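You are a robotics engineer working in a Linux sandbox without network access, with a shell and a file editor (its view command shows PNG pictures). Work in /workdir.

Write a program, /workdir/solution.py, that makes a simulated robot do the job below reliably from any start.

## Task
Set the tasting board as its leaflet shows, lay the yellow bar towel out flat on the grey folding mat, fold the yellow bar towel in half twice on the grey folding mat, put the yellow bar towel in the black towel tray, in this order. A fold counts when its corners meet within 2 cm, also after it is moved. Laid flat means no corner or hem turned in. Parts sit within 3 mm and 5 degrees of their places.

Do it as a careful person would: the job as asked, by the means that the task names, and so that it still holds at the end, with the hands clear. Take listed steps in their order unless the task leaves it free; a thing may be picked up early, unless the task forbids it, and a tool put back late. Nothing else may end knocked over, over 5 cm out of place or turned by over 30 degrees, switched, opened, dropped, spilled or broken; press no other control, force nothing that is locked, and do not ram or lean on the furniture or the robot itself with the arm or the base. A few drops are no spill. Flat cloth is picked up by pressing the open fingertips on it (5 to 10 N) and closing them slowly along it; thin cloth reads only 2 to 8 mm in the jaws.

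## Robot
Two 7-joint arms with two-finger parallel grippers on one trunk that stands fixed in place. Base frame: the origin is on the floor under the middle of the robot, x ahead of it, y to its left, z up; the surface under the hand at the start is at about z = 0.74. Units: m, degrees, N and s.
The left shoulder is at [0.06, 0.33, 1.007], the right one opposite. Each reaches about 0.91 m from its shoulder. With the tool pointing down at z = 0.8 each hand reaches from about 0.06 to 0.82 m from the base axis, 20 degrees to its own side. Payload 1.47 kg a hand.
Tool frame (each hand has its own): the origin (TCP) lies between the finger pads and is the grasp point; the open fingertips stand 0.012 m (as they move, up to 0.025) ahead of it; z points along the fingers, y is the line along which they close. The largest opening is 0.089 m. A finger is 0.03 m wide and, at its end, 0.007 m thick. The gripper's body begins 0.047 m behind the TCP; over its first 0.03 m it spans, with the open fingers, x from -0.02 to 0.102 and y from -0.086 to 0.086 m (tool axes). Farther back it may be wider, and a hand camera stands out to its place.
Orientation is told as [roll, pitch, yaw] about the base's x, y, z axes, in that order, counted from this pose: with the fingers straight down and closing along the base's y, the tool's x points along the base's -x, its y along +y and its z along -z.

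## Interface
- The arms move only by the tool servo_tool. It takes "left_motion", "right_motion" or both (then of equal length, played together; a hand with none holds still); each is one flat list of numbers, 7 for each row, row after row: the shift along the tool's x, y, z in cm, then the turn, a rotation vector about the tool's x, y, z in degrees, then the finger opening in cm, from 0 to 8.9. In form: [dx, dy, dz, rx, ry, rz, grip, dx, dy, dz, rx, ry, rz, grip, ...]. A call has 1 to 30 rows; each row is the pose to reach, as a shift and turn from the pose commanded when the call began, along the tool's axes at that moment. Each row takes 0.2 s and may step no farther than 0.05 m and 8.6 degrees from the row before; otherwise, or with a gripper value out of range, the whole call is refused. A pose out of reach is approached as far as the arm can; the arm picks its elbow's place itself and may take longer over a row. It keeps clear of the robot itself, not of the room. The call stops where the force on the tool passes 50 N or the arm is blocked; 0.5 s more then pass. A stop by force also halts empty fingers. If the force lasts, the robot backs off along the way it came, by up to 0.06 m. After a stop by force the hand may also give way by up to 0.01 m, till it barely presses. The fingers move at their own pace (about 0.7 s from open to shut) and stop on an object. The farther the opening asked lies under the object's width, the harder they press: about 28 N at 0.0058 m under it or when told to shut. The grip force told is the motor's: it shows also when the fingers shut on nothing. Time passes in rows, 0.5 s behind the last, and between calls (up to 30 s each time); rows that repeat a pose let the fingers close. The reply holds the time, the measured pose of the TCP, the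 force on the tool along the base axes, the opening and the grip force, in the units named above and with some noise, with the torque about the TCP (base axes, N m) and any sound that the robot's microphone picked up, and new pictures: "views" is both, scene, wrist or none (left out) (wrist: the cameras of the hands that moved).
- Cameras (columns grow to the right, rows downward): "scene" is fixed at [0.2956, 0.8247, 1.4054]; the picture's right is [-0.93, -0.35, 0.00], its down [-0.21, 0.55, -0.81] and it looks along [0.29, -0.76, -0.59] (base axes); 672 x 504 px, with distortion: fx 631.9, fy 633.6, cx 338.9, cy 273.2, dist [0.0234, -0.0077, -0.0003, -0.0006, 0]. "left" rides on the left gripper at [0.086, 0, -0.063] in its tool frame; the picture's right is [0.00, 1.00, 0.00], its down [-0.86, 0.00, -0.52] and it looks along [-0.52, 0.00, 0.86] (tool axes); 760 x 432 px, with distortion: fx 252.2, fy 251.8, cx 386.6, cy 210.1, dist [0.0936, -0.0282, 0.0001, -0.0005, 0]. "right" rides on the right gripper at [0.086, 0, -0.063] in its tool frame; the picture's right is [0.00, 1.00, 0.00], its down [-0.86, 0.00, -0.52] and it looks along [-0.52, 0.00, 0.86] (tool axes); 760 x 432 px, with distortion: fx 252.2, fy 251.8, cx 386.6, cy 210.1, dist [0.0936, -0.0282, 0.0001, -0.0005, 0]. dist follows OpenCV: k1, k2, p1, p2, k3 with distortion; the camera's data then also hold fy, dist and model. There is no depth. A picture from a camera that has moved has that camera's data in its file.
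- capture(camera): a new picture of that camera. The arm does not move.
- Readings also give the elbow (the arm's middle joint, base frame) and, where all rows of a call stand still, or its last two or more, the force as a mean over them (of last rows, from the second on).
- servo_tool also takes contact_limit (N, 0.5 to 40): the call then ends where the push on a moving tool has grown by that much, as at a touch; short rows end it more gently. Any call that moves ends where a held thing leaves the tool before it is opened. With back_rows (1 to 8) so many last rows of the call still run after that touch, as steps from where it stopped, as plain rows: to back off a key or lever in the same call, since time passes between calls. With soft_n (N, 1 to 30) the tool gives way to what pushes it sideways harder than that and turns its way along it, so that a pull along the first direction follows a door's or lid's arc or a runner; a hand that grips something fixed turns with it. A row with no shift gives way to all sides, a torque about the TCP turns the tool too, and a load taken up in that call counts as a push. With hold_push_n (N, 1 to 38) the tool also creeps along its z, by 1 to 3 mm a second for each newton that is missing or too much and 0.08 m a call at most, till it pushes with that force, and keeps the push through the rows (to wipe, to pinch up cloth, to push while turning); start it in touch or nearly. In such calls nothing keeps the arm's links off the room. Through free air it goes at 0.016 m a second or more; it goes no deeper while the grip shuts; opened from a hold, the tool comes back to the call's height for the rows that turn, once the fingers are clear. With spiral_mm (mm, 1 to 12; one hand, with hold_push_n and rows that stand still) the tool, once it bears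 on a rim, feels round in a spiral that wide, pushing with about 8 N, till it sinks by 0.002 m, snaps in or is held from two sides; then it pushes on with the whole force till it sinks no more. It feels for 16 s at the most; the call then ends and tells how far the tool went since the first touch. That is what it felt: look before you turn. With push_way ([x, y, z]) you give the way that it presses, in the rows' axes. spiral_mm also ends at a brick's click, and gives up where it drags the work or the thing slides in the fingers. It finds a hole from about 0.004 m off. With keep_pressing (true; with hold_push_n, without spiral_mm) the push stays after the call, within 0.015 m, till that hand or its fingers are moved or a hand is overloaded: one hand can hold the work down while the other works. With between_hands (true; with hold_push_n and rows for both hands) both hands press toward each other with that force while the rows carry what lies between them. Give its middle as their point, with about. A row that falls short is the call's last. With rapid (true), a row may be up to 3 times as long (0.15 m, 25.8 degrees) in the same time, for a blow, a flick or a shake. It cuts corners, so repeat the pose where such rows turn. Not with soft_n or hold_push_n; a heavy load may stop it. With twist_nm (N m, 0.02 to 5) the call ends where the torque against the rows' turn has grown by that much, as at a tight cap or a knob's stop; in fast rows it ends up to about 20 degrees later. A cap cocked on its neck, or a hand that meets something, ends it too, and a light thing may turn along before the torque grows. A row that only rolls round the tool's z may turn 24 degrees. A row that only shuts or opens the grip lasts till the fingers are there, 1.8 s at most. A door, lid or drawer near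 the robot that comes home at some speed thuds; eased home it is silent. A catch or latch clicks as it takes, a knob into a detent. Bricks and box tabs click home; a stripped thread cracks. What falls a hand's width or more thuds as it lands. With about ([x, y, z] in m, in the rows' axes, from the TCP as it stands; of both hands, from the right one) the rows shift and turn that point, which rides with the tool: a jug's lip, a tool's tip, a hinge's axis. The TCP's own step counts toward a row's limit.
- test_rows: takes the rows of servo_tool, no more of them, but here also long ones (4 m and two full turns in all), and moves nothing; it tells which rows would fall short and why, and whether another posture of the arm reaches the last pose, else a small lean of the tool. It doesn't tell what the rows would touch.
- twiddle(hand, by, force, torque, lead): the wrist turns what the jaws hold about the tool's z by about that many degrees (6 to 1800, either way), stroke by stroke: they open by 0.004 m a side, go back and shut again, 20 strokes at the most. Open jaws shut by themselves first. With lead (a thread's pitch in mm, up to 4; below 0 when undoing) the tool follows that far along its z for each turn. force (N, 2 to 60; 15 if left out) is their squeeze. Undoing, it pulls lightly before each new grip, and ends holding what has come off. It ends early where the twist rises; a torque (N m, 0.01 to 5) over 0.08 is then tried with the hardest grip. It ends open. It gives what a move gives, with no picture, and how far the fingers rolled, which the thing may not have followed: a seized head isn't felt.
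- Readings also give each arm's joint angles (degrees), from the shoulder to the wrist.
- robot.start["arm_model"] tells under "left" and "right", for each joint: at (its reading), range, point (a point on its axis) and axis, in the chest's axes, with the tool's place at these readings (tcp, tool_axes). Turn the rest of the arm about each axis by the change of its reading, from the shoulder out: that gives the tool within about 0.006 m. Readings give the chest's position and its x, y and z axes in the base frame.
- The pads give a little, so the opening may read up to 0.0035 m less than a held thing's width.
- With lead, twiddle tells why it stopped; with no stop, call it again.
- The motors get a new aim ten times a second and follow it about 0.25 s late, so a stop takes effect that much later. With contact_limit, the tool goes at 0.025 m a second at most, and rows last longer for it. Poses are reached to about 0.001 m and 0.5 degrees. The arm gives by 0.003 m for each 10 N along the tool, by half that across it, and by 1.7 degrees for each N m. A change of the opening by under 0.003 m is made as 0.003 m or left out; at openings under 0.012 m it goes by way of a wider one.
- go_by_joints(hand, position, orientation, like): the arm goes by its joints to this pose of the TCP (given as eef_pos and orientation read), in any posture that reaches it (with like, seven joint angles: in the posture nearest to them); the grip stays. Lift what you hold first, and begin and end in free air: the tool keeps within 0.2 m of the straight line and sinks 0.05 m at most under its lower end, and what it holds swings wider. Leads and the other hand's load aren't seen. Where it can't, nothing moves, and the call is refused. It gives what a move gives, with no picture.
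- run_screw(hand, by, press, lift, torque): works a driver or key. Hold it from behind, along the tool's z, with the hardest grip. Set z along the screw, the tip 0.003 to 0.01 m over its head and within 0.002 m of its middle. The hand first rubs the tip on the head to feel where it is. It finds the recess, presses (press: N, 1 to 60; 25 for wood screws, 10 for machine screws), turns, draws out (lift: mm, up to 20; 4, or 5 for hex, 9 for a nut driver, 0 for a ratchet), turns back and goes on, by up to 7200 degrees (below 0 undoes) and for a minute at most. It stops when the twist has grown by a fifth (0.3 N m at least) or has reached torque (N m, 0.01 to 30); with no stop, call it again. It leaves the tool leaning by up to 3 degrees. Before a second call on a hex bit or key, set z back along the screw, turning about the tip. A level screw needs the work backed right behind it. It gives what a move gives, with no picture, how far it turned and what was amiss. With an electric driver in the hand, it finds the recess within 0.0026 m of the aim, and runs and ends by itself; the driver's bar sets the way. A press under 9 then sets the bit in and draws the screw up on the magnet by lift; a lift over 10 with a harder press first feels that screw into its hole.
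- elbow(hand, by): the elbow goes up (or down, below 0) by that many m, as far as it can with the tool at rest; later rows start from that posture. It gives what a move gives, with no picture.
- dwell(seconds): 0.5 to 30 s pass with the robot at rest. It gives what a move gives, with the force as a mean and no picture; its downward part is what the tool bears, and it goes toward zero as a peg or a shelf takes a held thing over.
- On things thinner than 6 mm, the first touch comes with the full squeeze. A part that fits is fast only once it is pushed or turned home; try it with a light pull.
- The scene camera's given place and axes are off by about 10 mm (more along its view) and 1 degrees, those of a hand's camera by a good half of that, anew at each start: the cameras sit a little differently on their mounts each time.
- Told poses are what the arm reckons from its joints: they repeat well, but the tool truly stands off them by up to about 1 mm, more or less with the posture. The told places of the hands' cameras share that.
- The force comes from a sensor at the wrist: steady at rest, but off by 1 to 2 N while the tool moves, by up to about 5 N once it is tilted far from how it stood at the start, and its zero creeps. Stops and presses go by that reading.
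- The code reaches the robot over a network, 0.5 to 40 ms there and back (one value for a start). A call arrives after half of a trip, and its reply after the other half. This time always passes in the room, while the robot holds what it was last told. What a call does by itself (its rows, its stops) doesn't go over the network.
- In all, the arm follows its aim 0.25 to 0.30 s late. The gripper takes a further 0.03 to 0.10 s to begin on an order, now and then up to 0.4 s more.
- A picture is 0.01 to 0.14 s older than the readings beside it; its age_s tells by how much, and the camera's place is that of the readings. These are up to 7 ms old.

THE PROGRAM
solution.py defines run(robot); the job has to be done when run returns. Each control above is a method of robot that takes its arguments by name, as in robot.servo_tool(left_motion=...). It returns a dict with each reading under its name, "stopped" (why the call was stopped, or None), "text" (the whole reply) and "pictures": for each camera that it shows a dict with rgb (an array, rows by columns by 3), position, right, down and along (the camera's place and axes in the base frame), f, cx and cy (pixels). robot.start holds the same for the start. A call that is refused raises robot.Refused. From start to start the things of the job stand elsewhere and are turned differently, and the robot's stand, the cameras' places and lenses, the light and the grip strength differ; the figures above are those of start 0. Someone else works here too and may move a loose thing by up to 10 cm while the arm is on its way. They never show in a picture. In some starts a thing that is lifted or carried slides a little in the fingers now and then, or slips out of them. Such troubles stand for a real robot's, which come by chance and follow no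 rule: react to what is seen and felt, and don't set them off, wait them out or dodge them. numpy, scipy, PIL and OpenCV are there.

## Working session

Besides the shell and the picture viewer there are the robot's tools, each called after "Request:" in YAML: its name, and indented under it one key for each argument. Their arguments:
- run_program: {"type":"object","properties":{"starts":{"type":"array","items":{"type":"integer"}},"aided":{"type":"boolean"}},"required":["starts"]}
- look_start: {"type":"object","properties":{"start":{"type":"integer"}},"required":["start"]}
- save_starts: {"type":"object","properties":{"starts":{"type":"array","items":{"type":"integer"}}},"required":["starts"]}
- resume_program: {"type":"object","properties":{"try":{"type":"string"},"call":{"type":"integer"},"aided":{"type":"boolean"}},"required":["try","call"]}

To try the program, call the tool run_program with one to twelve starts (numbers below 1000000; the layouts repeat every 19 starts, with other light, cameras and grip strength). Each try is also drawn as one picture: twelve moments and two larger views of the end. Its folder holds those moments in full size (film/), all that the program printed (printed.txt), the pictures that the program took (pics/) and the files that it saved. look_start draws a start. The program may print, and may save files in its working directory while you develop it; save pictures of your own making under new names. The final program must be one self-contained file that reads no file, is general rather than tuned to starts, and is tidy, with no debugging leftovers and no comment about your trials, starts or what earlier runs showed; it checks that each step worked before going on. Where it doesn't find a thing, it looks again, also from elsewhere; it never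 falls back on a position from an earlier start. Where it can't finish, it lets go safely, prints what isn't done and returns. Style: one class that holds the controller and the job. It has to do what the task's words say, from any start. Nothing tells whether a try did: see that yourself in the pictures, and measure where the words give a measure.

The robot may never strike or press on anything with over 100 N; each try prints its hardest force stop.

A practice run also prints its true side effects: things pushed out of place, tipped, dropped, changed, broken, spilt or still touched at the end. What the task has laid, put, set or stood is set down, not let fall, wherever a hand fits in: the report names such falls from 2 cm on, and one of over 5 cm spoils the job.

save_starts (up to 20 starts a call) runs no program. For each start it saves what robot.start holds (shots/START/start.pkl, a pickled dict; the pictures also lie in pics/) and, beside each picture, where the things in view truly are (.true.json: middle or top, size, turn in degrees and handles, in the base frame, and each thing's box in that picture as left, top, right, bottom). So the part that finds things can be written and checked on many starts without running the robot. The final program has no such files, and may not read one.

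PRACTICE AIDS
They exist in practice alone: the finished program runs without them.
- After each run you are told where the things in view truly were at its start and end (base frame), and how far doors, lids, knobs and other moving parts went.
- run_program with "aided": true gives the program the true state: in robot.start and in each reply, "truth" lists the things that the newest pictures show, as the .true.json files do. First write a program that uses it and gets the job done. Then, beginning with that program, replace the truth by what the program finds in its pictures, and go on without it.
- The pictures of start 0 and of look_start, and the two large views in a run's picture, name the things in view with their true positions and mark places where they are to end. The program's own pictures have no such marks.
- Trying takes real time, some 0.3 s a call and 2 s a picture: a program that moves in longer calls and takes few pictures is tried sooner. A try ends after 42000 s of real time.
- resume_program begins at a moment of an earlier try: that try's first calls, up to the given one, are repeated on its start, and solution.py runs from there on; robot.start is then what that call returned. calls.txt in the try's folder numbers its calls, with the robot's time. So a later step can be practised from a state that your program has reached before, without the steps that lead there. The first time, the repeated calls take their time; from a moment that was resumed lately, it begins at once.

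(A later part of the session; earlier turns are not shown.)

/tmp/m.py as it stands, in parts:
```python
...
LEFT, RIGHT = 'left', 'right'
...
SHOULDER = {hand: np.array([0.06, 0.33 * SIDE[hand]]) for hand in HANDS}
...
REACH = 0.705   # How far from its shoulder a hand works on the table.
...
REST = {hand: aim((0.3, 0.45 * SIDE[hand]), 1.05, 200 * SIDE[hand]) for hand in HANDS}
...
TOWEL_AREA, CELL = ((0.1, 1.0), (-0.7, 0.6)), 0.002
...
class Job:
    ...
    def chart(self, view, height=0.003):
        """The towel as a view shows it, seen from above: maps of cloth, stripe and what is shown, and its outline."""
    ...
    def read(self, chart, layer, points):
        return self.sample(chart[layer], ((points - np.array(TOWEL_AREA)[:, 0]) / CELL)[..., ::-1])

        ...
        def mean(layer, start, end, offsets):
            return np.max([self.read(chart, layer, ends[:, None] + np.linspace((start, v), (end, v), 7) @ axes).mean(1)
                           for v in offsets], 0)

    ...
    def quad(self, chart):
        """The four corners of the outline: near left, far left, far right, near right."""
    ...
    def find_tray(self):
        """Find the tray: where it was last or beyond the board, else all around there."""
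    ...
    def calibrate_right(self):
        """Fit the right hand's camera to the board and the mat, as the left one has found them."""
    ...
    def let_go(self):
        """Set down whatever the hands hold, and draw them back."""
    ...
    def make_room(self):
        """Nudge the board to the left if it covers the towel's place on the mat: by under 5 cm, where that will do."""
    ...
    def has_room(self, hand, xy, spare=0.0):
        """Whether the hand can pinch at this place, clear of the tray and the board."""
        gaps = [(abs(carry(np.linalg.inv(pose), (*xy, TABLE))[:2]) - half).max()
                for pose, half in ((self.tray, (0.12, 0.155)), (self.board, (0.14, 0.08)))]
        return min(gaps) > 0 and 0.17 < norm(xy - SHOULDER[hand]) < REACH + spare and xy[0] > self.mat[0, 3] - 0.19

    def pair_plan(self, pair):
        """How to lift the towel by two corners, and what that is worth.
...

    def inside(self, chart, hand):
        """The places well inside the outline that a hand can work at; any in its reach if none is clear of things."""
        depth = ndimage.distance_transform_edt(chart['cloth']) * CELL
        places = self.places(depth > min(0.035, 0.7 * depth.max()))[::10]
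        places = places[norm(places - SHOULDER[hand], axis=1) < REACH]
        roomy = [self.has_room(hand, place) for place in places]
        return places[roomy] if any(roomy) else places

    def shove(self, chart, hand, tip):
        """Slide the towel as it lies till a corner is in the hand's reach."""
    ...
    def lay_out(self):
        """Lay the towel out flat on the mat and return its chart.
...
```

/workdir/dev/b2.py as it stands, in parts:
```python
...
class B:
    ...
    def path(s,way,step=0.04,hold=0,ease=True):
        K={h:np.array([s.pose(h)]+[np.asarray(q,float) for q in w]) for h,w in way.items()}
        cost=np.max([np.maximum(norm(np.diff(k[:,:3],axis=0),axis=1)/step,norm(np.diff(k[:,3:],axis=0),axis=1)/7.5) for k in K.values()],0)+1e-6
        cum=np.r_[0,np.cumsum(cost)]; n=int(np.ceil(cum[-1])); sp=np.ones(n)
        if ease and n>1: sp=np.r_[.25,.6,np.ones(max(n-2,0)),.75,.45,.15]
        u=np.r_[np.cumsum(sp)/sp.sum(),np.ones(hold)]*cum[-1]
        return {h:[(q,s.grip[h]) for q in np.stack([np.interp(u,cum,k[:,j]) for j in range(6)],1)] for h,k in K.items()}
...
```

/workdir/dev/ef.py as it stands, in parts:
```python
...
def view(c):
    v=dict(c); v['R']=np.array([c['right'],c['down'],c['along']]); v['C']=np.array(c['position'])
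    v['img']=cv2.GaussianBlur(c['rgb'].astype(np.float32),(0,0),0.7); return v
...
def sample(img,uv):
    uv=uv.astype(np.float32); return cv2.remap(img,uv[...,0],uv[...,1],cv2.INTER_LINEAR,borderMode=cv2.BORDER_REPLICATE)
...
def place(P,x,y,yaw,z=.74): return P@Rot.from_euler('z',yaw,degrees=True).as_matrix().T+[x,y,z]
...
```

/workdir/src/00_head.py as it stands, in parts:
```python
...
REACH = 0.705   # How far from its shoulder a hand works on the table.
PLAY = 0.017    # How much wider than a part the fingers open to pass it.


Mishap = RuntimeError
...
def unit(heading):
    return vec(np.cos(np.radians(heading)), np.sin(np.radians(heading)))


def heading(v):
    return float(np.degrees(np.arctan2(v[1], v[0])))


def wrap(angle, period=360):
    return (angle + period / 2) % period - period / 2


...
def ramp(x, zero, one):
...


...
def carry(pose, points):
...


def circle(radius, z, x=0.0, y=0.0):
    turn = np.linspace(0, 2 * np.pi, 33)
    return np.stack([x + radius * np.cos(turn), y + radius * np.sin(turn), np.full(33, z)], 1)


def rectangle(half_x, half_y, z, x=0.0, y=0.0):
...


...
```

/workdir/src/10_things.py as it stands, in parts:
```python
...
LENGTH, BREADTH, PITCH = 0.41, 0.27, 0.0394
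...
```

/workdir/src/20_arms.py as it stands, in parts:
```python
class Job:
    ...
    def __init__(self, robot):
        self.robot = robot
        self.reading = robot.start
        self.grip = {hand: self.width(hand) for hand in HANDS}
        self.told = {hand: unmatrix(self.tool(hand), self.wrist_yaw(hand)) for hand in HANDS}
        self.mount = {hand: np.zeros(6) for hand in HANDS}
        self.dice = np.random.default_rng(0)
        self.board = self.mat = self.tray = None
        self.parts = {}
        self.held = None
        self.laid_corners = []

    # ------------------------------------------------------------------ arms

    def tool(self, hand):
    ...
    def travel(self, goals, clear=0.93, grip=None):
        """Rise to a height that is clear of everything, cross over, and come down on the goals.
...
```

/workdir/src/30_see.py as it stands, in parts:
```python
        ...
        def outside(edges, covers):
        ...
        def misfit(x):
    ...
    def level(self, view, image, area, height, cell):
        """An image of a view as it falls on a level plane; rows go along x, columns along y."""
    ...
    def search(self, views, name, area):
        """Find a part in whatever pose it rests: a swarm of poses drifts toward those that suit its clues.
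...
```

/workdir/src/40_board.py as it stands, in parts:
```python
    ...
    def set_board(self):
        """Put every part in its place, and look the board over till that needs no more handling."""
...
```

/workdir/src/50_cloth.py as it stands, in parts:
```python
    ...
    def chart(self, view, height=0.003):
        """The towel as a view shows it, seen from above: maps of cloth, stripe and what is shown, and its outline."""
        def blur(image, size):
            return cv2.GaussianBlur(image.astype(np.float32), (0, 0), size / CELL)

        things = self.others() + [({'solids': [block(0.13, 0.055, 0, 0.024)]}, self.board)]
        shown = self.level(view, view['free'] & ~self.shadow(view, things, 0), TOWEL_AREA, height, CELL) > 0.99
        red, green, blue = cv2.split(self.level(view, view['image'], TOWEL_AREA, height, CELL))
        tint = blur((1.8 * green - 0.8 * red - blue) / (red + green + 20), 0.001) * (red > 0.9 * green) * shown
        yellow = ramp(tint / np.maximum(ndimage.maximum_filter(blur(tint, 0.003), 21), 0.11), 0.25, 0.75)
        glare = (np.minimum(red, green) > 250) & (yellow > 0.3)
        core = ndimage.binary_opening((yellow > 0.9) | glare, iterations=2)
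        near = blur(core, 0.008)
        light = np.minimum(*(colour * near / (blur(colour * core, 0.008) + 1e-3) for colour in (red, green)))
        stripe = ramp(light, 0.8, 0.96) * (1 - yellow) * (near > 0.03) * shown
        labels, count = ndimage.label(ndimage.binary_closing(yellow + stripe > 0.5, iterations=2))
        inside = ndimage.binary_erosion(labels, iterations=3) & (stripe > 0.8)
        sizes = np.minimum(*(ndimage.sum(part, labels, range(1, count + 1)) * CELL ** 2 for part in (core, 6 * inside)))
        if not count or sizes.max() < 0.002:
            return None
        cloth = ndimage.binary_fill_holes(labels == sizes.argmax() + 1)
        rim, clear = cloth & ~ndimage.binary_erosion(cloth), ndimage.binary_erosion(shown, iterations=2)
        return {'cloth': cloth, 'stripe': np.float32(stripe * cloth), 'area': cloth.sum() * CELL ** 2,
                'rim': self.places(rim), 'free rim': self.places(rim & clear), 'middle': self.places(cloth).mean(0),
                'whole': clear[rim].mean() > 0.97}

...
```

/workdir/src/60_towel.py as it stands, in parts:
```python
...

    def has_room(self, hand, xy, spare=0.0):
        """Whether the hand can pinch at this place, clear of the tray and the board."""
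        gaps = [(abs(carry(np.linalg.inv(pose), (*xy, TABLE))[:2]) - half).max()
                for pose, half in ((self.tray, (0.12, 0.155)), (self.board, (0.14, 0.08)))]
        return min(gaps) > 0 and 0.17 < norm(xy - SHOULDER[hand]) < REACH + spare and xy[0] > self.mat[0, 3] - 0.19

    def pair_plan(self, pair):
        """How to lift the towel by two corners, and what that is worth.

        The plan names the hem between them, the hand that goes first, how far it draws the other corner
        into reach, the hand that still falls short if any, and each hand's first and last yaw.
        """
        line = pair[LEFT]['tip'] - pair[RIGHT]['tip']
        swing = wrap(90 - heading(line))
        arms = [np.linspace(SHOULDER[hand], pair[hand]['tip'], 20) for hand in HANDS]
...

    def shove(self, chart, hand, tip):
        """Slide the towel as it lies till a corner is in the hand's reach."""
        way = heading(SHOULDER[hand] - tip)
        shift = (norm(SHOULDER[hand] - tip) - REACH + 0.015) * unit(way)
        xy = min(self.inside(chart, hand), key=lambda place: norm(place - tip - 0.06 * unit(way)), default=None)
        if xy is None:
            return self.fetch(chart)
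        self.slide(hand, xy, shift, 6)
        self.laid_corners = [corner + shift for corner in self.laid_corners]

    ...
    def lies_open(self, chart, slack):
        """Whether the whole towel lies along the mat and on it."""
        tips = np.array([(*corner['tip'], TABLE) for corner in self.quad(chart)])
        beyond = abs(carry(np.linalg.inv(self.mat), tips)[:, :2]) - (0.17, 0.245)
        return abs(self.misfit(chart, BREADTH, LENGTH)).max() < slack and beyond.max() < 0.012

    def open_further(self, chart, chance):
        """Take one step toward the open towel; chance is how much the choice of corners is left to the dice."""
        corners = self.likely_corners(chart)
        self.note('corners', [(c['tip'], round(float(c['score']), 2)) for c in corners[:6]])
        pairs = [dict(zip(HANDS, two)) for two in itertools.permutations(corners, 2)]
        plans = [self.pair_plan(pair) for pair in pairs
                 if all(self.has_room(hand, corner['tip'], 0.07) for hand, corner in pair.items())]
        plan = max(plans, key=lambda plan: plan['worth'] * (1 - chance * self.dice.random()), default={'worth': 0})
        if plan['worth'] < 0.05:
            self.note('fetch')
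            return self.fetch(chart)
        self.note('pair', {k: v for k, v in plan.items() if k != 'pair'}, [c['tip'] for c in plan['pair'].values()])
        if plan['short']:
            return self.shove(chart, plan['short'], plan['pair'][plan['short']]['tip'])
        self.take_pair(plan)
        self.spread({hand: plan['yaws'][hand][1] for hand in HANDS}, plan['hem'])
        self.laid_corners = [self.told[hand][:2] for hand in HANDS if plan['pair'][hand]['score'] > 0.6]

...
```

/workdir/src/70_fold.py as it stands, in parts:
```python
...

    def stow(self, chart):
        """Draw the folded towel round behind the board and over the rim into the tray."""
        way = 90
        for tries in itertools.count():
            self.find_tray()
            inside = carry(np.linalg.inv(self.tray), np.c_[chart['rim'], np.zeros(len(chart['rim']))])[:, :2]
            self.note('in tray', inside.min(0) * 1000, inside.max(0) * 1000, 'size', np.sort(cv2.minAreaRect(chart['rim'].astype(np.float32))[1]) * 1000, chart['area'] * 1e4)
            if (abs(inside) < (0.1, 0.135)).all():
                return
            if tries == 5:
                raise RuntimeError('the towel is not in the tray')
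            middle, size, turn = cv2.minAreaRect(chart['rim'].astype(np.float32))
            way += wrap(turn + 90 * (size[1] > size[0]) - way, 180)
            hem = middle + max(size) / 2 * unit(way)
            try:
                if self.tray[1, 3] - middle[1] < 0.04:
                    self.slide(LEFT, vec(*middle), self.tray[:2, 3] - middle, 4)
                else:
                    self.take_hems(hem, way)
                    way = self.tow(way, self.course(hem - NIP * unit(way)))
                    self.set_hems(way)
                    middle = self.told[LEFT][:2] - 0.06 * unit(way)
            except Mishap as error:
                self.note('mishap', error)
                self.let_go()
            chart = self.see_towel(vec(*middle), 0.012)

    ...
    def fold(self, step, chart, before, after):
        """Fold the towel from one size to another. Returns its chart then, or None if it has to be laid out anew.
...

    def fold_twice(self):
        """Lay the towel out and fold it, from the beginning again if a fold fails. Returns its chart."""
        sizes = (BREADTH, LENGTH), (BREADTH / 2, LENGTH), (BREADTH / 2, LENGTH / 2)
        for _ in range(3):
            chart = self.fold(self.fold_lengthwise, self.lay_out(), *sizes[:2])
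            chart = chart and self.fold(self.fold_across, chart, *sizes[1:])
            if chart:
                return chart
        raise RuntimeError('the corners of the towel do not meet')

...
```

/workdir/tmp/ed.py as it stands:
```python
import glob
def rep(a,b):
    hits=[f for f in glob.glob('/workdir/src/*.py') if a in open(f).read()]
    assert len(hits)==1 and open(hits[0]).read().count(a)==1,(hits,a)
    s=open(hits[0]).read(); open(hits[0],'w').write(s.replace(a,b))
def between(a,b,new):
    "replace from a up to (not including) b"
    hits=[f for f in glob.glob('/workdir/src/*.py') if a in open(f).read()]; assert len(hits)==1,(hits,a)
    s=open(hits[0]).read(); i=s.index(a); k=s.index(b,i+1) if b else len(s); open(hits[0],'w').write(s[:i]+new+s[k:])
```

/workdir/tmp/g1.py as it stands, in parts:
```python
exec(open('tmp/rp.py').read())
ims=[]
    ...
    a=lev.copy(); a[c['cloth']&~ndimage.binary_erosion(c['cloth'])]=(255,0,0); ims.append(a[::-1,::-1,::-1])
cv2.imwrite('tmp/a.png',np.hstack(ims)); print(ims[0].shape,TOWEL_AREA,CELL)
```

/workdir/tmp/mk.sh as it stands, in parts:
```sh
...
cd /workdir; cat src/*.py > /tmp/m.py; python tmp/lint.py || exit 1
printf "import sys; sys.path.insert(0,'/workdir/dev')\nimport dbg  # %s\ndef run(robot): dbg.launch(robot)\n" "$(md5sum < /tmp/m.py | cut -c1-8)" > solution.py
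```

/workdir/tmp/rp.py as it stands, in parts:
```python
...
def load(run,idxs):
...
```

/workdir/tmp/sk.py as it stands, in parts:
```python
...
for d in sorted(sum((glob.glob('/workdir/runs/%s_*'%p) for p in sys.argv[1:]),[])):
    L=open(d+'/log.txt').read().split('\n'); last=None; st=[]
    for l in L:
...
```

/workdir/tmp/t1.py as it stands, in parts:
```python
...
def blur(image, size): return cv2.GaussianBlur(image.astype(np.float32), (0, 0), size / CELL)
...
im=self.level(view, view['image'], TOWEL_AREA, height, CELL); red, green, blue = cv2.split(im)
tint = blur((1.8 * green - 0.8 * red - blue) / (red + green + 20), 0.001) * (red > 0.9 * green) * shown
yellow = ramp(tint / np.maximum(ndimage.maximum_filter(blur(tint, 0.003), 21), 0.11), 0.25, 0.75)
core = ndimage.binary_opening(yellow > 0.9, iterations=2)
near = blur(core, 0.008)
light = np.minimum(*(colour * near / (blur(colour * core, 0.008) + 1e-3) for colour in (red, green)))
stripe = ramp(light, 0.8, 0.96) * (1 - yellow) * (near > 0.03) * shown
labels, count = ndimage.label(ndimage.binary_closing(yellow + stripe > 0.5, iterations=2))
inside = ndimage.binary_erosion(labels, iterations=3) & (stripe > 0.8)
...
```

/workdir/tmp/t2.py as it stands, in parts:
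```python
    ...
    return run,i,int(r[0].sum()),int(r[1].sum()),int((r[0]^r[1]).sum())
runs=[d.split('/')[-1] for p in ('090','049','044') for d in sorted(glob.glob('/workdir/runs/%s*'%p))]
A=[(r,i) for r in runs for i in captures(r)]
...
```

```bash
cd /workdir && sed -n 60,125p src/10_things.py | cut -c1-150; cd tmp && python - <<'E'
from ed import *
between('    def has_room(self','    def pair_plan(','''    def has_room(self, hand, xy, spare=0.0):
        """Whether the hand can pinch at this place, or could once it is shifted by some spare distance."""
        clear = outside(self.tray, TRAY_HALF, xy) > max(0.028 - spare, 0) and outside(self.board, (0.14, 0.08), xy) > 0
        return clear and 0.17 < norm(xy - SHOULDER[hand]) < REACH + spare and xy[0] > self.mat[0, 3] - 0.19

''')
rep('def circle(radius','''def outside(pose, half, xy):
    """How far a place lies outside a rectangle with these half sides."""
    return (abs(carry(np.linalg.inv(pose), (*xy, TABLE))[:2]) - half).max()


def circle(radius''')
between('    def shove(self','        xy = min(self.inside','''    def shove(self, chart, hand, tip, way, distance):
        """Slide the towel as it lies along a heading, with the fingers just ahead of a corner."""
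        shift = distance * unit(way)
''')
rep('''        if plan['short']:
            return self.shove(chart, plan['short'], plan['pair'][plan['short']]['tip'])
''','''        for hand, corner in plan['pair'].items():
            tip, back = corner['tip'], SHOULDER[hand] - corner['tip']
            if hand == plan['short']:
                return self.shove(chart, hand, tip, heading(back), norm(back) - REACH + 0.015)
            if outside(self.tray, TRAY_HALF, tip) < 0.028:
                return self.shove(chart, hand, tip, heading(tip - self.tray[:2, 3]), 0.03)
''')
rep('''        tips = np.array([(*corner['tip'], TABLE) for corner in self.quad(chart)])
        beyond = abs(carry(np.linalg.inv(self.mat), tips)[:, :2]) - (0.17, 0.245)
        return abs(self.misfit(chart, BREADTH, LENGTH)).max() < slack and beyond.max() < 0.012
''','''        beyond = max(outside(self.mat, MAT_HALF, corner['tip']) for corner in self.quad(chart))
        return abs(self.misfit(chart, BREADTH, LENGTH)).max() < slack and beyond < 0.012
''')
E
grep -n 'outside' ../src/*.py | cut -c1-120
```

```text
              spots('own', -0.3, grid((-0.023, 0.023), [0], 0.034)),
              spots('own', -0.3, grid((-0.01, 0, 0.01), (-0.014, 0.014), 0.058))],
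    'body': [spots('own', 0.4, grid((-0.021, -0.007, 0.007, 0.021), [0], 0.058, 0.076)),
             spots('own', 0.25, grid((-0.008, 0.008), [0], 0.022, 0.034, 0.046)),
             spots('own', 0.35, block(0.014, 0.004, 0.004, 0.012)),
             spots('own', -0.3, grid((-0.02, 0.02), [0], 0.025, 0.035, 0.045)),
             spots('own', -0.15, grid((-0.012, 0.012), [0], -0.007, 0.086)),
             spots('own', -0.15, grid((-0.03, 0.03), [0], 0.008, 0.067)),
             spots('own', -0.2, grid((-0.008, 0.008), (-0.014, 0.014), 0.03, 0.07))]}
CUP = {
    'solids': [lathe((0.0197, 0), (0.0197, 0.009)), lathe((0.0197, 0.009), (0.0252, 0.02), (0.026, 0.052))],
    'lines': [circle(0.0231, 0.052)], 'step': 0.003, 'turns': [0], 'area': PARTS_AREA, 'cell': 0.0025,
    'height': 0.052, 'width': 0.052, 'hold': 0.037, 'floor': 0.012, 'rim': 0.007,
    'waists': [(0.032, 0.05), (0.015, 0.047)], 'depth': 0.016,
    'clues': [spots('own', 0.7, circle(0.0245, 0.052)), spots('own', 0.3, circle(0.021, 0.025)),
              spots('white', 0.3, circle(0.016, 0.052)), spots('own', -0.6, circle(0.012, 0.052))],
    'body': [spots('own', 0.9, lathe((0.017, 0.003), (0.021, 0.018), (0.022, 0.034), (0.0245, 0.049), every=4)),
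             spots('own', -0.6, lathe((0.012, -0.006), (0.026, 0), (0.03, 0.025), (0.031, 0.054), every=4)),
             spots('white', 0.15, lathe((0.013, 0.05), every=4)), spots('own', -0.15, lathe((0.013, 0.056), every=4))]}
SHAKER = {
    'solids': [lathe((0.0127, 0), (0.0132, 0.054), (0.0102, 0.058))],
    'lines': [circle(0.0102, 0.058)], 'step': 0.003, 'turns': [0], 'area': PARTS_AREA, 'cell': 0.0025,
    'height': 0.058, 'width': 0.026, 'hold': 0.034, 'floor': 0.012, 'rim': 0.012,
    'waists': [(0.034, 0.026), (0.015, 0.026)], 'depth': 0.012,
    'clues': [spots('white', 0.3, circle(0.005, 0.058)), spots('white', 0.3, circle(0.005, 0.02)),
              spots('edge', 0.6, circle(0.0105, 0.058)), spots('edge', -0.4, circle(0.003, 0.058)),
              spots('white', -0.2, circle(0.022, 0.058))],
    'body': [spots('pale', 1, lathe((0.009, 0.004), (0.009, 0.022), (0.009, 0.04), every=4)),
             spots('pale', -0.8, lathe((0.009, -0.006), (0.02, 0.004), (0.02, 0.022), (0.02, 0.04), every=4)),
             spots('pale', -0.2, lathe((0.011, 0.051), every=4)),
             spots('edge', 0.3, lathe((0.011, 0.051), (0.009, 0.058), every=4))]}
# The leaflet's order of work: name -> shape, colour and place on the board.
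PARTS = {**{f'{colour} sign': (SIGN, colour, (x, SIGN_ROW)) for colour, x in COLUMNS.items()},
         **{f'{colour} cup': (CUP, colour, (x, CUP_ROW)) for colour, x in COLUMNS.items()},
         'shaker': (SHAKER, 'white', SHAKER_SEAT)}



# The towel's stripes run along its long side.
LENGTH, BREADTH, PITCH = 0.41, 0.27, 0.0394
FOLD_X = 0.36           # How far ahead the first fold comes to lie, so that both hands can work at its ends.
TRAIL = 0.09            # The folded towel follows the hand like a trailer of this length.
NIP = 0.06              # How far inside its hems the folded towel is pinned, so that all layers can buckle.
TOWEL_AREA, CELL = ((0.1, 1.0), (-0.7, 0.6)), 0.002
# What lies around a corner of the towel: a map, its mean that counts as wrong and as right, and the lines
# whose greatest mean counts: from, to, and how far across the stripes, all from the end of the outermost stripe.
CORNER = [('stripe', 0.4, 0.9, 0.004, 0.03, [0]),
          ('stripe', 0.2, 0.7, 0.03, 0.06, [-0.003, 0.003]),
          ('stripe', 0.3, 0.8, 0.007, 0.045, [PITCH - 0.002, PITCH + 0.002]),
          ('stripe', -0.8, 0.6, 0.01, 0.03, 2 * PITCH + vec(-0.005, 0, 0.005)),
          ('stripe', 0.5, 0.1, 0, 0.05, PITCH / 2 + vec(-0.004, 0.004)),
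          ('stripe', 0.6, 0.15, 0.002, 0.04, [-0.011]),
          ('stripe', 0.6, 0.1, -0.009, -0.003, [0]),
          ('stripe', 0.6, 0.2, -0.02, -0.008, [PITCH]),
          ('stripe', 0.8, 0.45, 0.005, 0.05, np.arange(-0.052, -0.025, 0.004)),
          ('cloth', 0.4, 0.8, 0.004, 0.05, [-0.009]),
          ('cloth', -0.5, 0.8, 0.055, 0.085, [0]),
          ('cloth', 0.6, 0.9, 0.01, 0.07, [0.06])]
../src/00_head.py:61:def outside(pose, half, xy):
../src/00_head.py:62:    """How far a place lies outside a rectangle with these half sides."""
../src/30_see.py:72:        def outside(edges, covers):
../src/30_see.py:86:            [outside(pieces(line), [j for j in every if solids[j][0, 2] >= line[0, 2]]) for line in 
../src/30_see.py:87:            + [outside(pieces(solids[i][np.r_[hulls[i], hulls[i][0]]]), [j for j in every if j != i]
../src/60_towel.py:113:        clear = outside(self.tray, TRAY_HALF, xy) > max(0.028 - spare, 0) and outside(self.board,
../src/60_towel.py:285:        beyond = max(outside(self.mat, MAT_HALF, corner['tip']) for corner in self.quad(chart))
../src/60_towel.py:304:            if outside(self.tray, TRAY_HALF, tip) < 0.028:
```

```bash
cd /workdir && sed -n 1,56p src/10_things.py | cut -c1-150
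```

```text
def spots(colour, weight, points):
    """A clue to a thing: this colour is seen at these points of it (or not, with a weight below 0)."""
    return colour, weight, np.array(list(points), float)


def grid(xs, ys, *zs):
    return itertools.product(xs, ys, zs)


def border(half_x, half_y, z):
    """Points along the sides of a rectangle."""
    shares = np.linspace(-0.9, 0.9, 15)
    return [*grid((-half_x, half_x), shares * half_y, z), *grid(shares * half_x, (-half_y, half_y), z)]


# How far the fingertips stand ahead of the tool's origin, by opening.
FINGERTIP = (0, 0.02, 0.03, 0.04, 0.05, 0.07, OPEN), (0.0245, 0.0255, 0.0254, 0.0246, 0.0233, 0.019, 0.0125)
# Hue, its spread, and the least saturation.
HUES = {'orange': (14, 8, 0.38), 'green': (133, 33, 0.2), 'purple': (277, 24, 0.25), 'wood': (38, 16, 0.2)}
PARTS_AREA = (0.12, 0.84), (-0.30, 0.64)

MAT = {
    'solids': [], 'lines': [rectangle(0.17, 0.245, 0)], 'step': 0.01, 'turns': range(-45, 46, 3),
    'area': ((0.1, 0.8), (-0.65, 0.35)), 'cell': 0.005,
    'clues': [spots('blue', -1, border(0.162, 0.237, 0)), spots('blue', 1, border(0.178, 0.253, 0))]}
TRAY = {
    'solids': [], 'lines': [rectangle(0.1, 0.135, 0.025)], 'step': 0.01, 'turns': range(-90, 90, 4),
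    'area': ((0.3, 1.0), (-0.1, 0.7)), 'cell': 0.005,
    'clues': [spots('dark', 0.5, border(0.088, 0.123, 0.012)), spots('blue', -1, border(0.092, 0.127, 0.02)),
              spots('blue', 0.7, border(0.112, 0.147, 0.012))]}

# The board's x runs toward the shaker's end and its y toward the signs' slots.
COLUMNS = {'orange': -0.0885, 'green': -0.0225, 'purple': 0.0435}
CUP_ROW, SIGN_ROW, SHAKER_SEAT = -0.0188, 0.0362, (0.1055, 0.0273)
BOARD = {
    'solids': [], 'step': 0.005, 'turns': range(0, 180, 5), 'area': ((0.26, 0.84), PARTS_AREA[1]), 'cell': 0.0025,
    'lines': [line for x in COLUMNS.values() for line in (
        circle(0.022, 0.019, x, CUP_ROW), circle(0.0256, 0.019, x, CUP_ROW),
        rectangle(0.0187, 0.0089, 0.019, x, SIGN_ROW))]
    + [circle(0.0143, 0.024, *SHAKER_SEAT), circle(0.0183, 0.024, *SHAKER_SEAT),
       rectangle(0.105, 0.016, 0.019, -0.0225, 0.0365),
       np.c_[[-0.1275, -0.1275, 0.1275, 0.1275], [0.02, -0.0525, -0.0525, 0.0525], [0.011] * 4]],
    'clues': [spots('wood', 1, grid(np.arange(-0.12, 0.121, 0.01), np.arange(-0.045, 0.046, 0.01), 0.015)),
              spots('wood', -0.7, grid(np.arange(-0.12, 0.121, 0.01), (-0.065, 0.065), 0.015)),
              spots('wood', -0.3, grid((-0.14, 0.14), np.arange(-0.045, 0.046, 0.01), 0.015))]}
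# A part's origin is the middle of its foot. hold: how high on it the fingertips come.
# floor: the height of its seat over the table; rim: the seat's depth.
# clues find it standing, body in any pose. waists: heights at which it is taken
# when it lies, with its width there; depth: how far the fingertips then pass its axis.
SIGN = {
    'solids': [block(0.0178, 0.0079, 0, 0.016), block(0.0118, 0.0038, 0.016, 0.054),
               block(0.0248, 0.0039, 0.054, 0.08)],
    'lines': [rectangle(0.0248, 0.0039, 0.08), rectangle(0.0178, 0.0079, 0.016)],
    'step': 0.0025, 'turns': range(0, 180, 10), 'area': PARTS_AREA, 'cell': 0.0025,
    'height': 0.08, 'width': 0.008, 'hold': 0.057, 'floor': 0.009, 'rim': 0.01,
    'waists': [(0.067, 0.0496), (0.035, 0.0236), (0.008, 0.0356)], 'depth': 0.007,
```

```bash
cd /workdir && sed -i 's/outside(self\./clearance(self./g; s/^def outside(pose/def clearance(pose/' src/00_head.py src/60_towel.py && cd tmp && python - <<'E'
from ed import *
rep("PARTS_AREA = (0.12, 0.84), (-0.30, 0.64)\n","PARTS_AREA = (0.12, 0.84), (-0.30, 0.64)\nMAT_HALF, TRAY_HALF = (0.17, 0.245), (0.1, 0.135)\n")
rep("rectangle(0.17, 0.245, 0)","rectangle(*MAT_HALF, 0)")
rep("rectangle(0.1, 0.135, 0.025)","rectangle(*TRAY_HALF, 0.025)")
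between("        tint = blur((1.8","        near = blur(core, 0.008)",'''        brightest = np.percentile(view['image'], 99.5, (0, 1))
        glare = (np.minimum(red / brightest[0], green / brightest[1]) > 0.9) & shown
        tint = blur((1.8 * green - 0.8 * red - blue) / (red + green + 20), 0.001) * (red > 0.9 * green) * shown
        deepest = np.maximum(ndimage.maximum_filter(blur(tint, 0.003), 21), np.where(glare, 0.06, 0.11))
        yellow = ramp(tint / deepest, 0.25, 0.75)
        core = ndimage.binary_opening(yellow > np.where(glare, 0.3, 0.9), iterations=2)
''')
rep("ndimage.binary_closing(yellow + stripe > 0.5, iterations=2))","ndimage.binary_closing((yellow + stripe > 0.5) | glare, iterations=2))")
E
cd ..; cat > tmp/reg2.py <<'E'
import sys,re,os,random,json,time
exec(open('tmp/rp.py').read())
old={}; exec(''.join(open(f).read() for f in sorted(glob.glob('/workdir/src_bak_146/*.py'))),old)
if sys.argv[1]=='list': items=[tuple(x) for x in json.load(open(sys.argv[2]))]
else:
    items=[]
    for d in sorted(sum((glob.glob('runs/%s*'%p) for p in sys.argv[2:]),[])):
        if not os.path.exists(d+'/log.txt'): continue
        L=open(d+'/log.txt').read().split('\n'); ix=[]
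        for a,b in zip(L,L[1:]):
            if ' look ' in a and re.search(r'flat\?| corner |middles|FOLD|lifter|goal|hems|in tray|not where',b): ix.append(int(a.split()[0][1:]))
        random.seed(1); ix=ix[:1]+random.sample(ix[1:],min(len(ix[1:]),int(sys.argv[1])))
        items+=[(d[5:],i) for i in ix]
bad=[];ims=[]
for r,i in items:
    try: j,(v,)=load(r,[i])
    except Exception as e: continue
    a=old['Job'].chart(j,v); b=j.chart(v)
    if a is None and b is None: continue
    z=np.zeros((a or b)['cloth'].shape,bool); ca,cb=(z if c is None else c['cloth'] for c in (a,b))
    dif=ndimage.binary_opening(ca^cb,iterations=1).sum()
    if dif>12:
        bad.append((r,i)); lev=j.level(v,v['image'],TOWEL_AREA,.003,CELL).astype(np.uint8)
        lev[ca&~ndimage.binary_erosion(ca)]=(255,0,0); lev[cb&~ndimage.binary_erosion(cb)]=(0,0,255)
        c=np.argwhere(ca^cb).mean(0).astype(int); c=np.clip(c,130,np.array(ca.shape)-130)
        im=np.ascontiguousarray(lev[c[0]-130:c[0]+130,c[1]-130:c[1]+130][::-1,::-1,::-1]); cv2.putText(im,'%s/%s #%d %d'%(r[:3],r[-3:],i,dif),(2,12),0,.4,(0,255,0)); ims.append((dif,im))
print(len(items),len(bad)); 
if sys.argv[1]!='list': json.dump(bad,open('tmp/bad.json','w'))
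ims=[m for _,m in sorted(ims,key=lambda t:-t[0])][:24]; ims+=[ims[0]*0]*(-len(ims)%6)
cv2.imwrite('tmp/a.png',np.vstack([np.hstack(ims[k:k+6]) for k in range(0,len(ims),6)]))
E
time python tmp/reg2.py 12 146 134
```

```text
312 13
real	0m52.823s
user	0m51.255s
sys	0m3.312s
```

View /workdir/tmp/a.png

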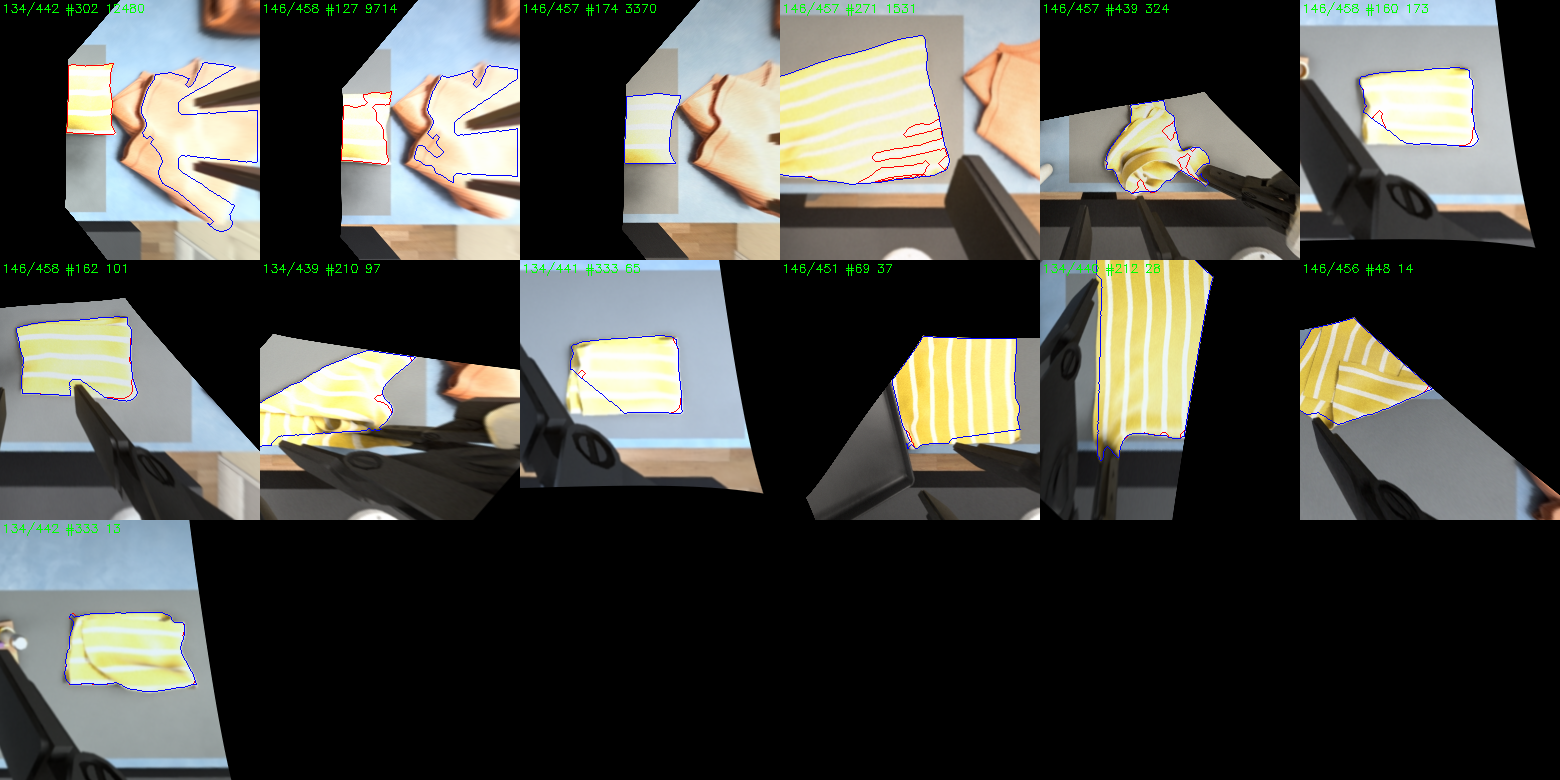

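```bash
cd /workdir/tmp && python - <<'E'
from ed import *
rep('''        sizes = np.minimum(*(ndimage.sum(part, labels, range(1, count + 1)) * CELL ** 2 for part in (core, 6 * inside)))
''','''        aside = TOWEL_AREA[1][0] + CELL * np.arange(labels.shape[1]) < self.mat[1, 3] - MAT_HALF[1]
        worth = np.where(aside, 0.1, 1) * CELL ** 2     # In glare, other cloth beside the mat looks much the same.
        sizes = np.minimum(*(ndimage.sum(part * worth, labels, range(1, count + 1)) for part in (core, 6 * inside)))
''')
E
cd ..; time python tmp/reg2.py 10 146 134 12 11 10
```

```text
656 17
real	1m50.138s
user	1m48.019s
sys	0m5.909s
```

View /workdir/tmp/a.png

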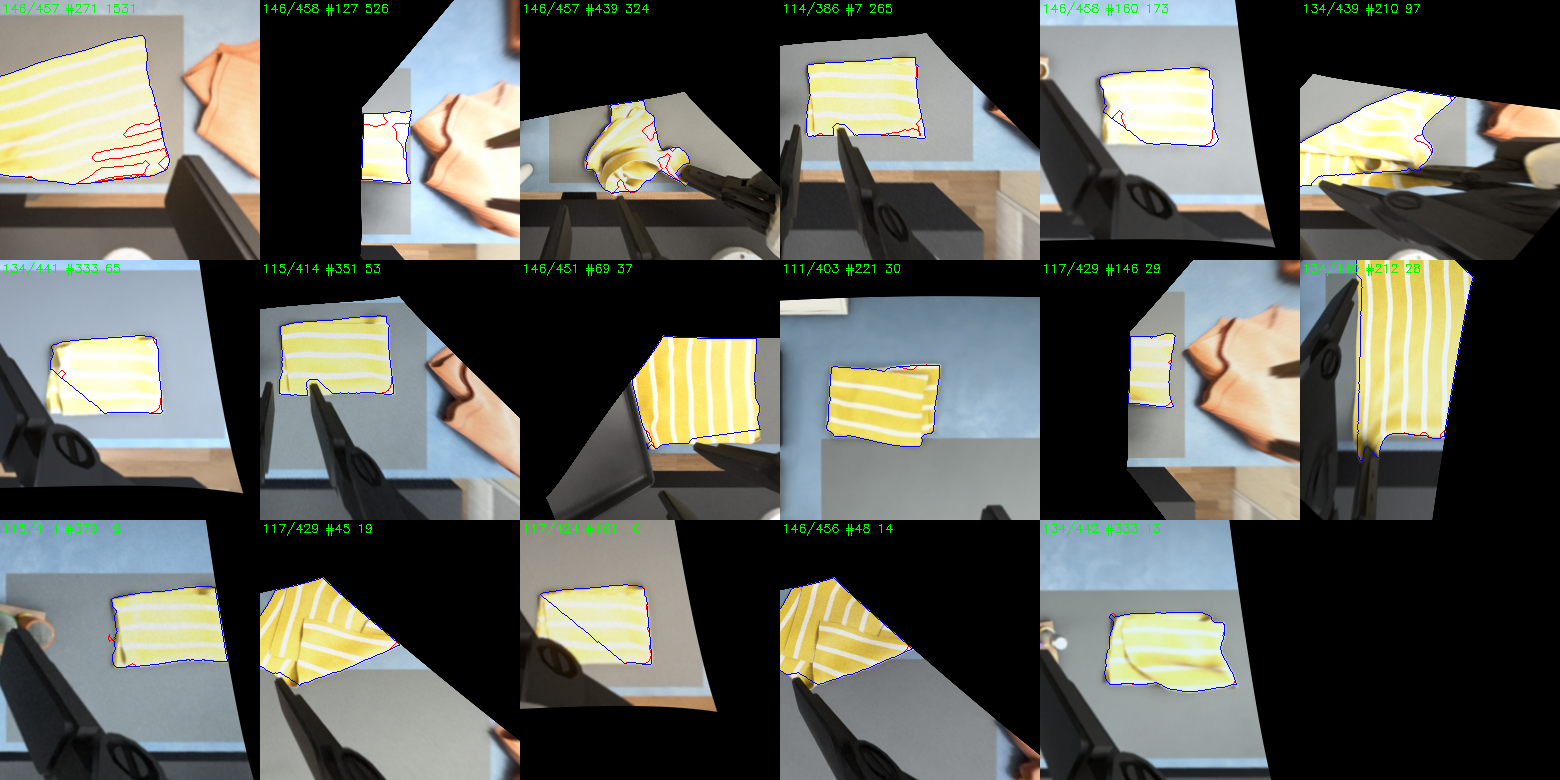

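```bash
cd /workdir && grep -h 'FOLD' runs/146_*/log.txt runs/134_*/log.txt | grep -v '20[0-9]\.\|21[0-9]\.' | awk 'NR%1==0' | cut -c8-70 | paste - - | head -24; python - <<'E'
import glob,pickle,numpy as np
for r in sorted(glob.glob('/workdir/runs/146*')+glob.glob('/workdir/runs/134*')):
    last=None; out=[]
    for f in sorted(glob.glob(r+'/rec/0*capture*')):
        o=pickle.load(open(f,'rb'))[2]
        for t in o.get('truth',[]):
            if 'leaflet' in t['name']:
                p=np.array(t['centre'])
                if last is not None and abs(p-last).max()>.0015: out.append((li,int(f.split('/')[-1][:4]),last.tolist(),p.tolist()))
                last=p; li=int(f.split('/')[-1][:4])
    print(r[-12:],last,out)
E
```

```text
FOLD [-2.217  0.891 -6.08  10.663  5.936]	FOLD [-8.884 -4.233  1.695 -4.025  9.684]
FOLD [-2.762  0.674 -0.301 11.495  3.928]	FOLD [-4.443 -4.218  3.976 -3.872  4.095]
FOLD [-2.524  0.044 -0.436 10.663  3.682]	FOLD [ 0.824 -1.631  2.758 -1.518  1.715]
FOLD [-2.698 -1.058  1.699 11.5    3.636]	FOLD [-2.372 -1.327  4.009 -2.174  3.265]
FOLD [-2.874 -2.157 -0.833 11.162  4.22 ]	FOLD [-2.342 -1.613  3.57   0.028  5.259]
FOLD [-0.725 -1.071 -0.315  8.162  3.367]	FOLD [-2.409 -1.606  2.605 -4.92   5.515]
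FOLD [-2.698 -3.062  1.167 11.5    2.658]	FOLD [-4.296 -1.543  1.61  -4.025  4.991]
FOLD [-3.999 -3.033 -7.971  6.756  8.414]	FOLD [ 0.718 -3.938  1.855 -2.858  3.47 ]
FOLD [-4.293  8.769 -2.836 11.782  7.051]	FOLD [-3.807 -1.627  0.508 10.667  3.985]
FOLD [-8.598  2.597  2.713 -4.023  5.693]	FOLD [-2.524 -0.356  0.375 11.495  3.763]
FOLD [-4.071  0.015  5.431 -1.064  3.68 ]	FOLD [-2.218 -5.468 -3.221  9.5    3.688]
FOLD [-2.271 -7.34   5.554  3.883  2.406]	FOLD [-2.454 -3.048  1.167 10.162  2.561]
FOLD [-0.249 -6.647  3.622  3.396  2.294]	FOLD [-3.71  -1.01   1.431 12.664  4.287]
FOLD [-3.849 -4.008  1.306  2.335  5.914]	FOLD [ 0.222  3.633 -0.554 10.331  2.849]
FOLD [-3.02  -2.332  3.949  7.348  5.812]	FOLD [-2.921  1.442 -0.288 11.495  3.493]
FOLD [-4.241 -3.526  4.427  5.244  5.172]	FOLD [-2.215 -1.071 -2.035  8.663  4.291]
FOLD [-4.551 -5.321  5.558  5.774  4.534]	FOLD [-2.924 -3.037 -0.308 13.5    3.853]
FOLD [ -4.581   0.045 -15.851   7.193  14.115]	FOLD [-2.523 -0.367  0.775 11.5    2.453]
FOLD [ 1.007 -7.453  5.042  4.12   2.533]	FOLD [-3.619 -1.967 -1.238  8.663  4.768]
FOLD [-4.27  -7.19   3.916  5.113  4.092]	 FOLD [-2.522  2.028  0.908  9.514  3.255]
 FOLD [-3.582 -3.331  7.561  3.012  2.334]	FOLD [-0.713  0.179 -2.265 11.495  3.945]
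FOLD [ 1.434 -7.447  3.958  4.061  3.592]	FOLD [-2.924 -3.558 -2.323  8.167  4.091]
FOLD [-5.198 -3.52   4.684  3.249  3.377]	
134_start436 [0.937 0.3   0.873] []
134_start437 [0.984 0.15  0.873] []
134_start438 [0.924 0.201 0.873] []
134_start439 [0.93  0.199 0.873] []
134_start440 [0.934 0.2   0.873] []
134_start441 [0.984 0.2   0.873] []
134_start442 [0.884 0.25  0.873] []
134_start443 [0.984 0.2   0.873] []
134_start444 [0.876 0.247 0.873] []
134_start445 [0.941 0.196 0.873] []
134_start446 [0.984 0.3   0.873] []
134_start447 [0.94  0.3   0.873] []
146_start448 [0.934 0.2   0.873] []
146_start449 [0.884 0.25  0.873] []
146_start450 [0.934 0.25  0.873] []
146_start451 [0.935 0.198 0.873] []
146_start452 [0.884 0.25  0.873] []
146_start453 [0.925 0.198 0.873] []
146_start454 [0.934 0.2   0.873] []
146_start455 [0.937 0.3   0.873] []
146_start456 [0.984 0.15  0.873] []
146_start457 [0.924 0.2   0.873] []
146_start458 [0.93  0.199 0.873] []
146_start459 [0.934 0.2   0.873] []
```

```bash
cd /workdir/tmp && python - <<'E'
from ed import *
between('    def stow(self','            way += wrap(turn + 90','''    def stow(self, chart):
        """Draw the folded towel round behind the board and over the rim into the tray. False if it comes undone."""
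        way = 90
        for tries in itertools.count():
            middle, size, turn = cv2.minAreaRect(chart['rim'].astype(np.float32))
            self.note('in tray', 'size', np.sort(size) * 1000, chart['area'] * 1e4)
            if min(size) > BREADTH / 2 + 0.033 or not -0.017 < max(size) - LENGTH / 2 < 0.027:
                return False
            self.find_tray()
            if max(clearance(self.tray, TRAY_HALF, place) for place in chart['rim']) < 0:
                return True
            if tries == 5:
                raise RuntimeError('the towel is not in the tray')
''')
between('    def fold_twice(self','def run(robot)','''    def put_towel_away(self):
        """Lay the towel out, fold it twice and stow it; from the beginning again if a fold does not hold."""
        sizes = (BREADTH, LENGTH), (BREADTH / 2, LENGTH), (BREADTH / 2, LENGTH / 2)
        for _ in range(3):
            self.undone = STEPS[1:]
            chart = self.lay_out()
            self.undone = STEPS[2:]
            chart = self.fold(self.fold_lengthwise, chart, *sizes[:2])
            chart = chart and self.fold(self.fold_across, chart, *sizes[1:])
            if chart:
                self.undone = STEPS[3:]
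                if self.stow(chart):
                    return
        self.undone = STEPS[2:]
        raise RuntimeError('the corners of the towel do not meet')

    def run(self):
        try:
            self.travel({RIGHT: REST[RIGHT]})
            self.set_board()
            self.undone = STEPS[1:]
            self.make_room()
            self.find_tray()
            self.calibrate_right()
            self.put_towel_away()
            self.undone = STEPS[:1]
            self.set_board()    # Checks the board again, and puts back what has left its place.
            self.travel(REST)
        except (RuntimeError, self.robot.Refused) as error:
            print(f'Not done: {", ".join(self.undone)} ({error}).')
            with contextlib.suppress(self.robot.Refused):
                self.let_go()


''')
rep("PLAY = 0.017    # How much wider than a part the fingers open to pass it.\n","PLAY = 0.017    # How much wider than a part the fingers open to pass it.\nSTEPS = 'set the tasting board', 'lay the towel out', 'fold the towel twice', 'put the towel in the tray'\n")
rep("        self.laid_corners = []\n\n","        self.laid_corners = []\n        self.undone = STEPS\n\n")
between('    def inside(self','    def shove(','''    def inside(self, chart, hand):
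        """The places well inside the outline that a hand can work at: those with room around them, if there are any."""
        depth = ndimage.distance_transform_edt(chart['cloth']) * CELL
        places = [place for place in self.places(depth > min(0.035, 0.7 * depth.max()))[::10]
                  if norm(place - SHOULDER[hand]) < REACH and abs(clearance(self.tray, TRAY_HALF, place)) > 0.045]
        return [place for place in places if self.has_room(hand, place)] or places

''')
E
cd ..; cat tmp/mk.sh; sh tmp/mk.sh; cat solution.py; cat dev/dbg.py; df -h /workdir | tail -1
```

```text
# stub that runs src/ with recording; the checksum tells versions apart
cd /workdir; cat src/*.py > /tmp/m.py; python tmp/lint.py || exit 1
printf "import sys; sys.path.insert(0,'/workdir/dev')\nimport dbg  # %s\ndef run(robot): dbg.launch(robot)\n" "$(md5sum < /tmp/m.py | cut -c1-8)" > solution.py
import sys; sys.path.insert(0,'/workdir/dev')
import dbg  # 5afbcad9
def run(robot): dbg.launch(robot)
"Records every call so that a try can be replayed offline."
import pickle, numpy as np, os, glob, traceback, time
np.set_printoptions(precision=3,suppress=True,linewidth=220)
def log(*a):
    with open('log.txt','a') as f: print(*[round(x,3) if isinstance(x,float) else x for x in a],file=f)
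class Rec:
    def __init__(s,r):
        s.r=r; s.Refused=r.Refused; s.start=r.start; s.n=0; os.makedirs('rec',exist_ok=True); s.save('start',{},r.start)
    job=None
    def save(s,name,kw,out):
        pickle.dump((name,kw,dict(out)),open('rec/%04d_%s.pkl'%(s.n,name),'wb'))
        if s.job and name=='capture': pickle.dump({k:v for k,v in s.job.__dict__.items() if k not in('robot','reading')},open('rec/state_%04d.pkl'%s.n,'wb'))
        s.n+=1
    def __getattr__(s,name):
        def f(**kw):
            out=getattr(s.r,name)(**kw); s.save(name,kw,out)
            if name=='capture':
                t=[t for t in out.get('truth') or [] if 'towel' in t['name'] and 'own_corners' in t]
                if t:
                    c=np.array(t[0]['own_corners']); d=[np.linalg.norm(c[a]-c[b]) for a,b in ((0,1),(3,2),(0,3),(1,2),(0,2),(1,3))]
                    t=[str(np.round(c*1000).astype(int).tolist()).replace(' ',''),'top',int(t[0]['top_z']*1000),'open',t[0]['lies_open'],'d',*[int(x*1000) for x in d]]
                log('#%d look'%(s.n-1),kw['camera'],*t)
            elif name=='servo_tool':
                ex=[l for l in out['text'].split('\n') if ':' not in l or len(l)>110]
                if ex and 'as much as was asked' not in ex[0] and 'contact_limit' not in kw: log('#%d !!'%(s.n-1),str(ex)[:300])
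            elif name=='test_rows' and 'short' in out['text']: log('#%d test'%(s.n-1),out['text'].replace('\n',' ')[:400])
            return out
        return f
def launch(robot,step=None):
    src=''.join(open(f).read() for f in sorted(glob.glob('/workdir/src/*.py'))); open('main.py','w').write(src)
    g={}; exec(compile(src,'main.py','exec'),g); g['Job'].note=lambda s,*a:log('  t%.0f'%s.reading['time_s'],*a); g['print']=lambda *a:(log('PRINT',*a),print(*a))
    try:
        r=Rec(robot); j=r.job=g['Job'](r)
        if step: step(j,g)
        else: j.run()
    except Exception as e: log(traceback.format_exc()); print('EXC',repr(e)[:100])
def trial(robot,text):
    "Run the text with src and dev/x.py in its namespace; j is the job."
    def step(j,g):
        g.update(j=j,log=log); exec(compile(open('/workdir/dev/x.py').read(),'x.py','exec'),g); exec(compile(text,'trial','exec'),g)
    launch(robot,step)
/dev/vda        252G   14G   68G  17% /Traceback (most recent call last):
  File "<stdin>", line 16, in <module>
  File "/workdir/tmp/ed.py", line 9, in between
    s=open(hits[0]).read(); i=s.index(a); k=s.index(b,i+1) if b else len(s); open(hits[0],'w').write(s[:i]+new+s[k:])
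                                            ~~~~~~~^^^^^^^
ValueError: substring not found
```

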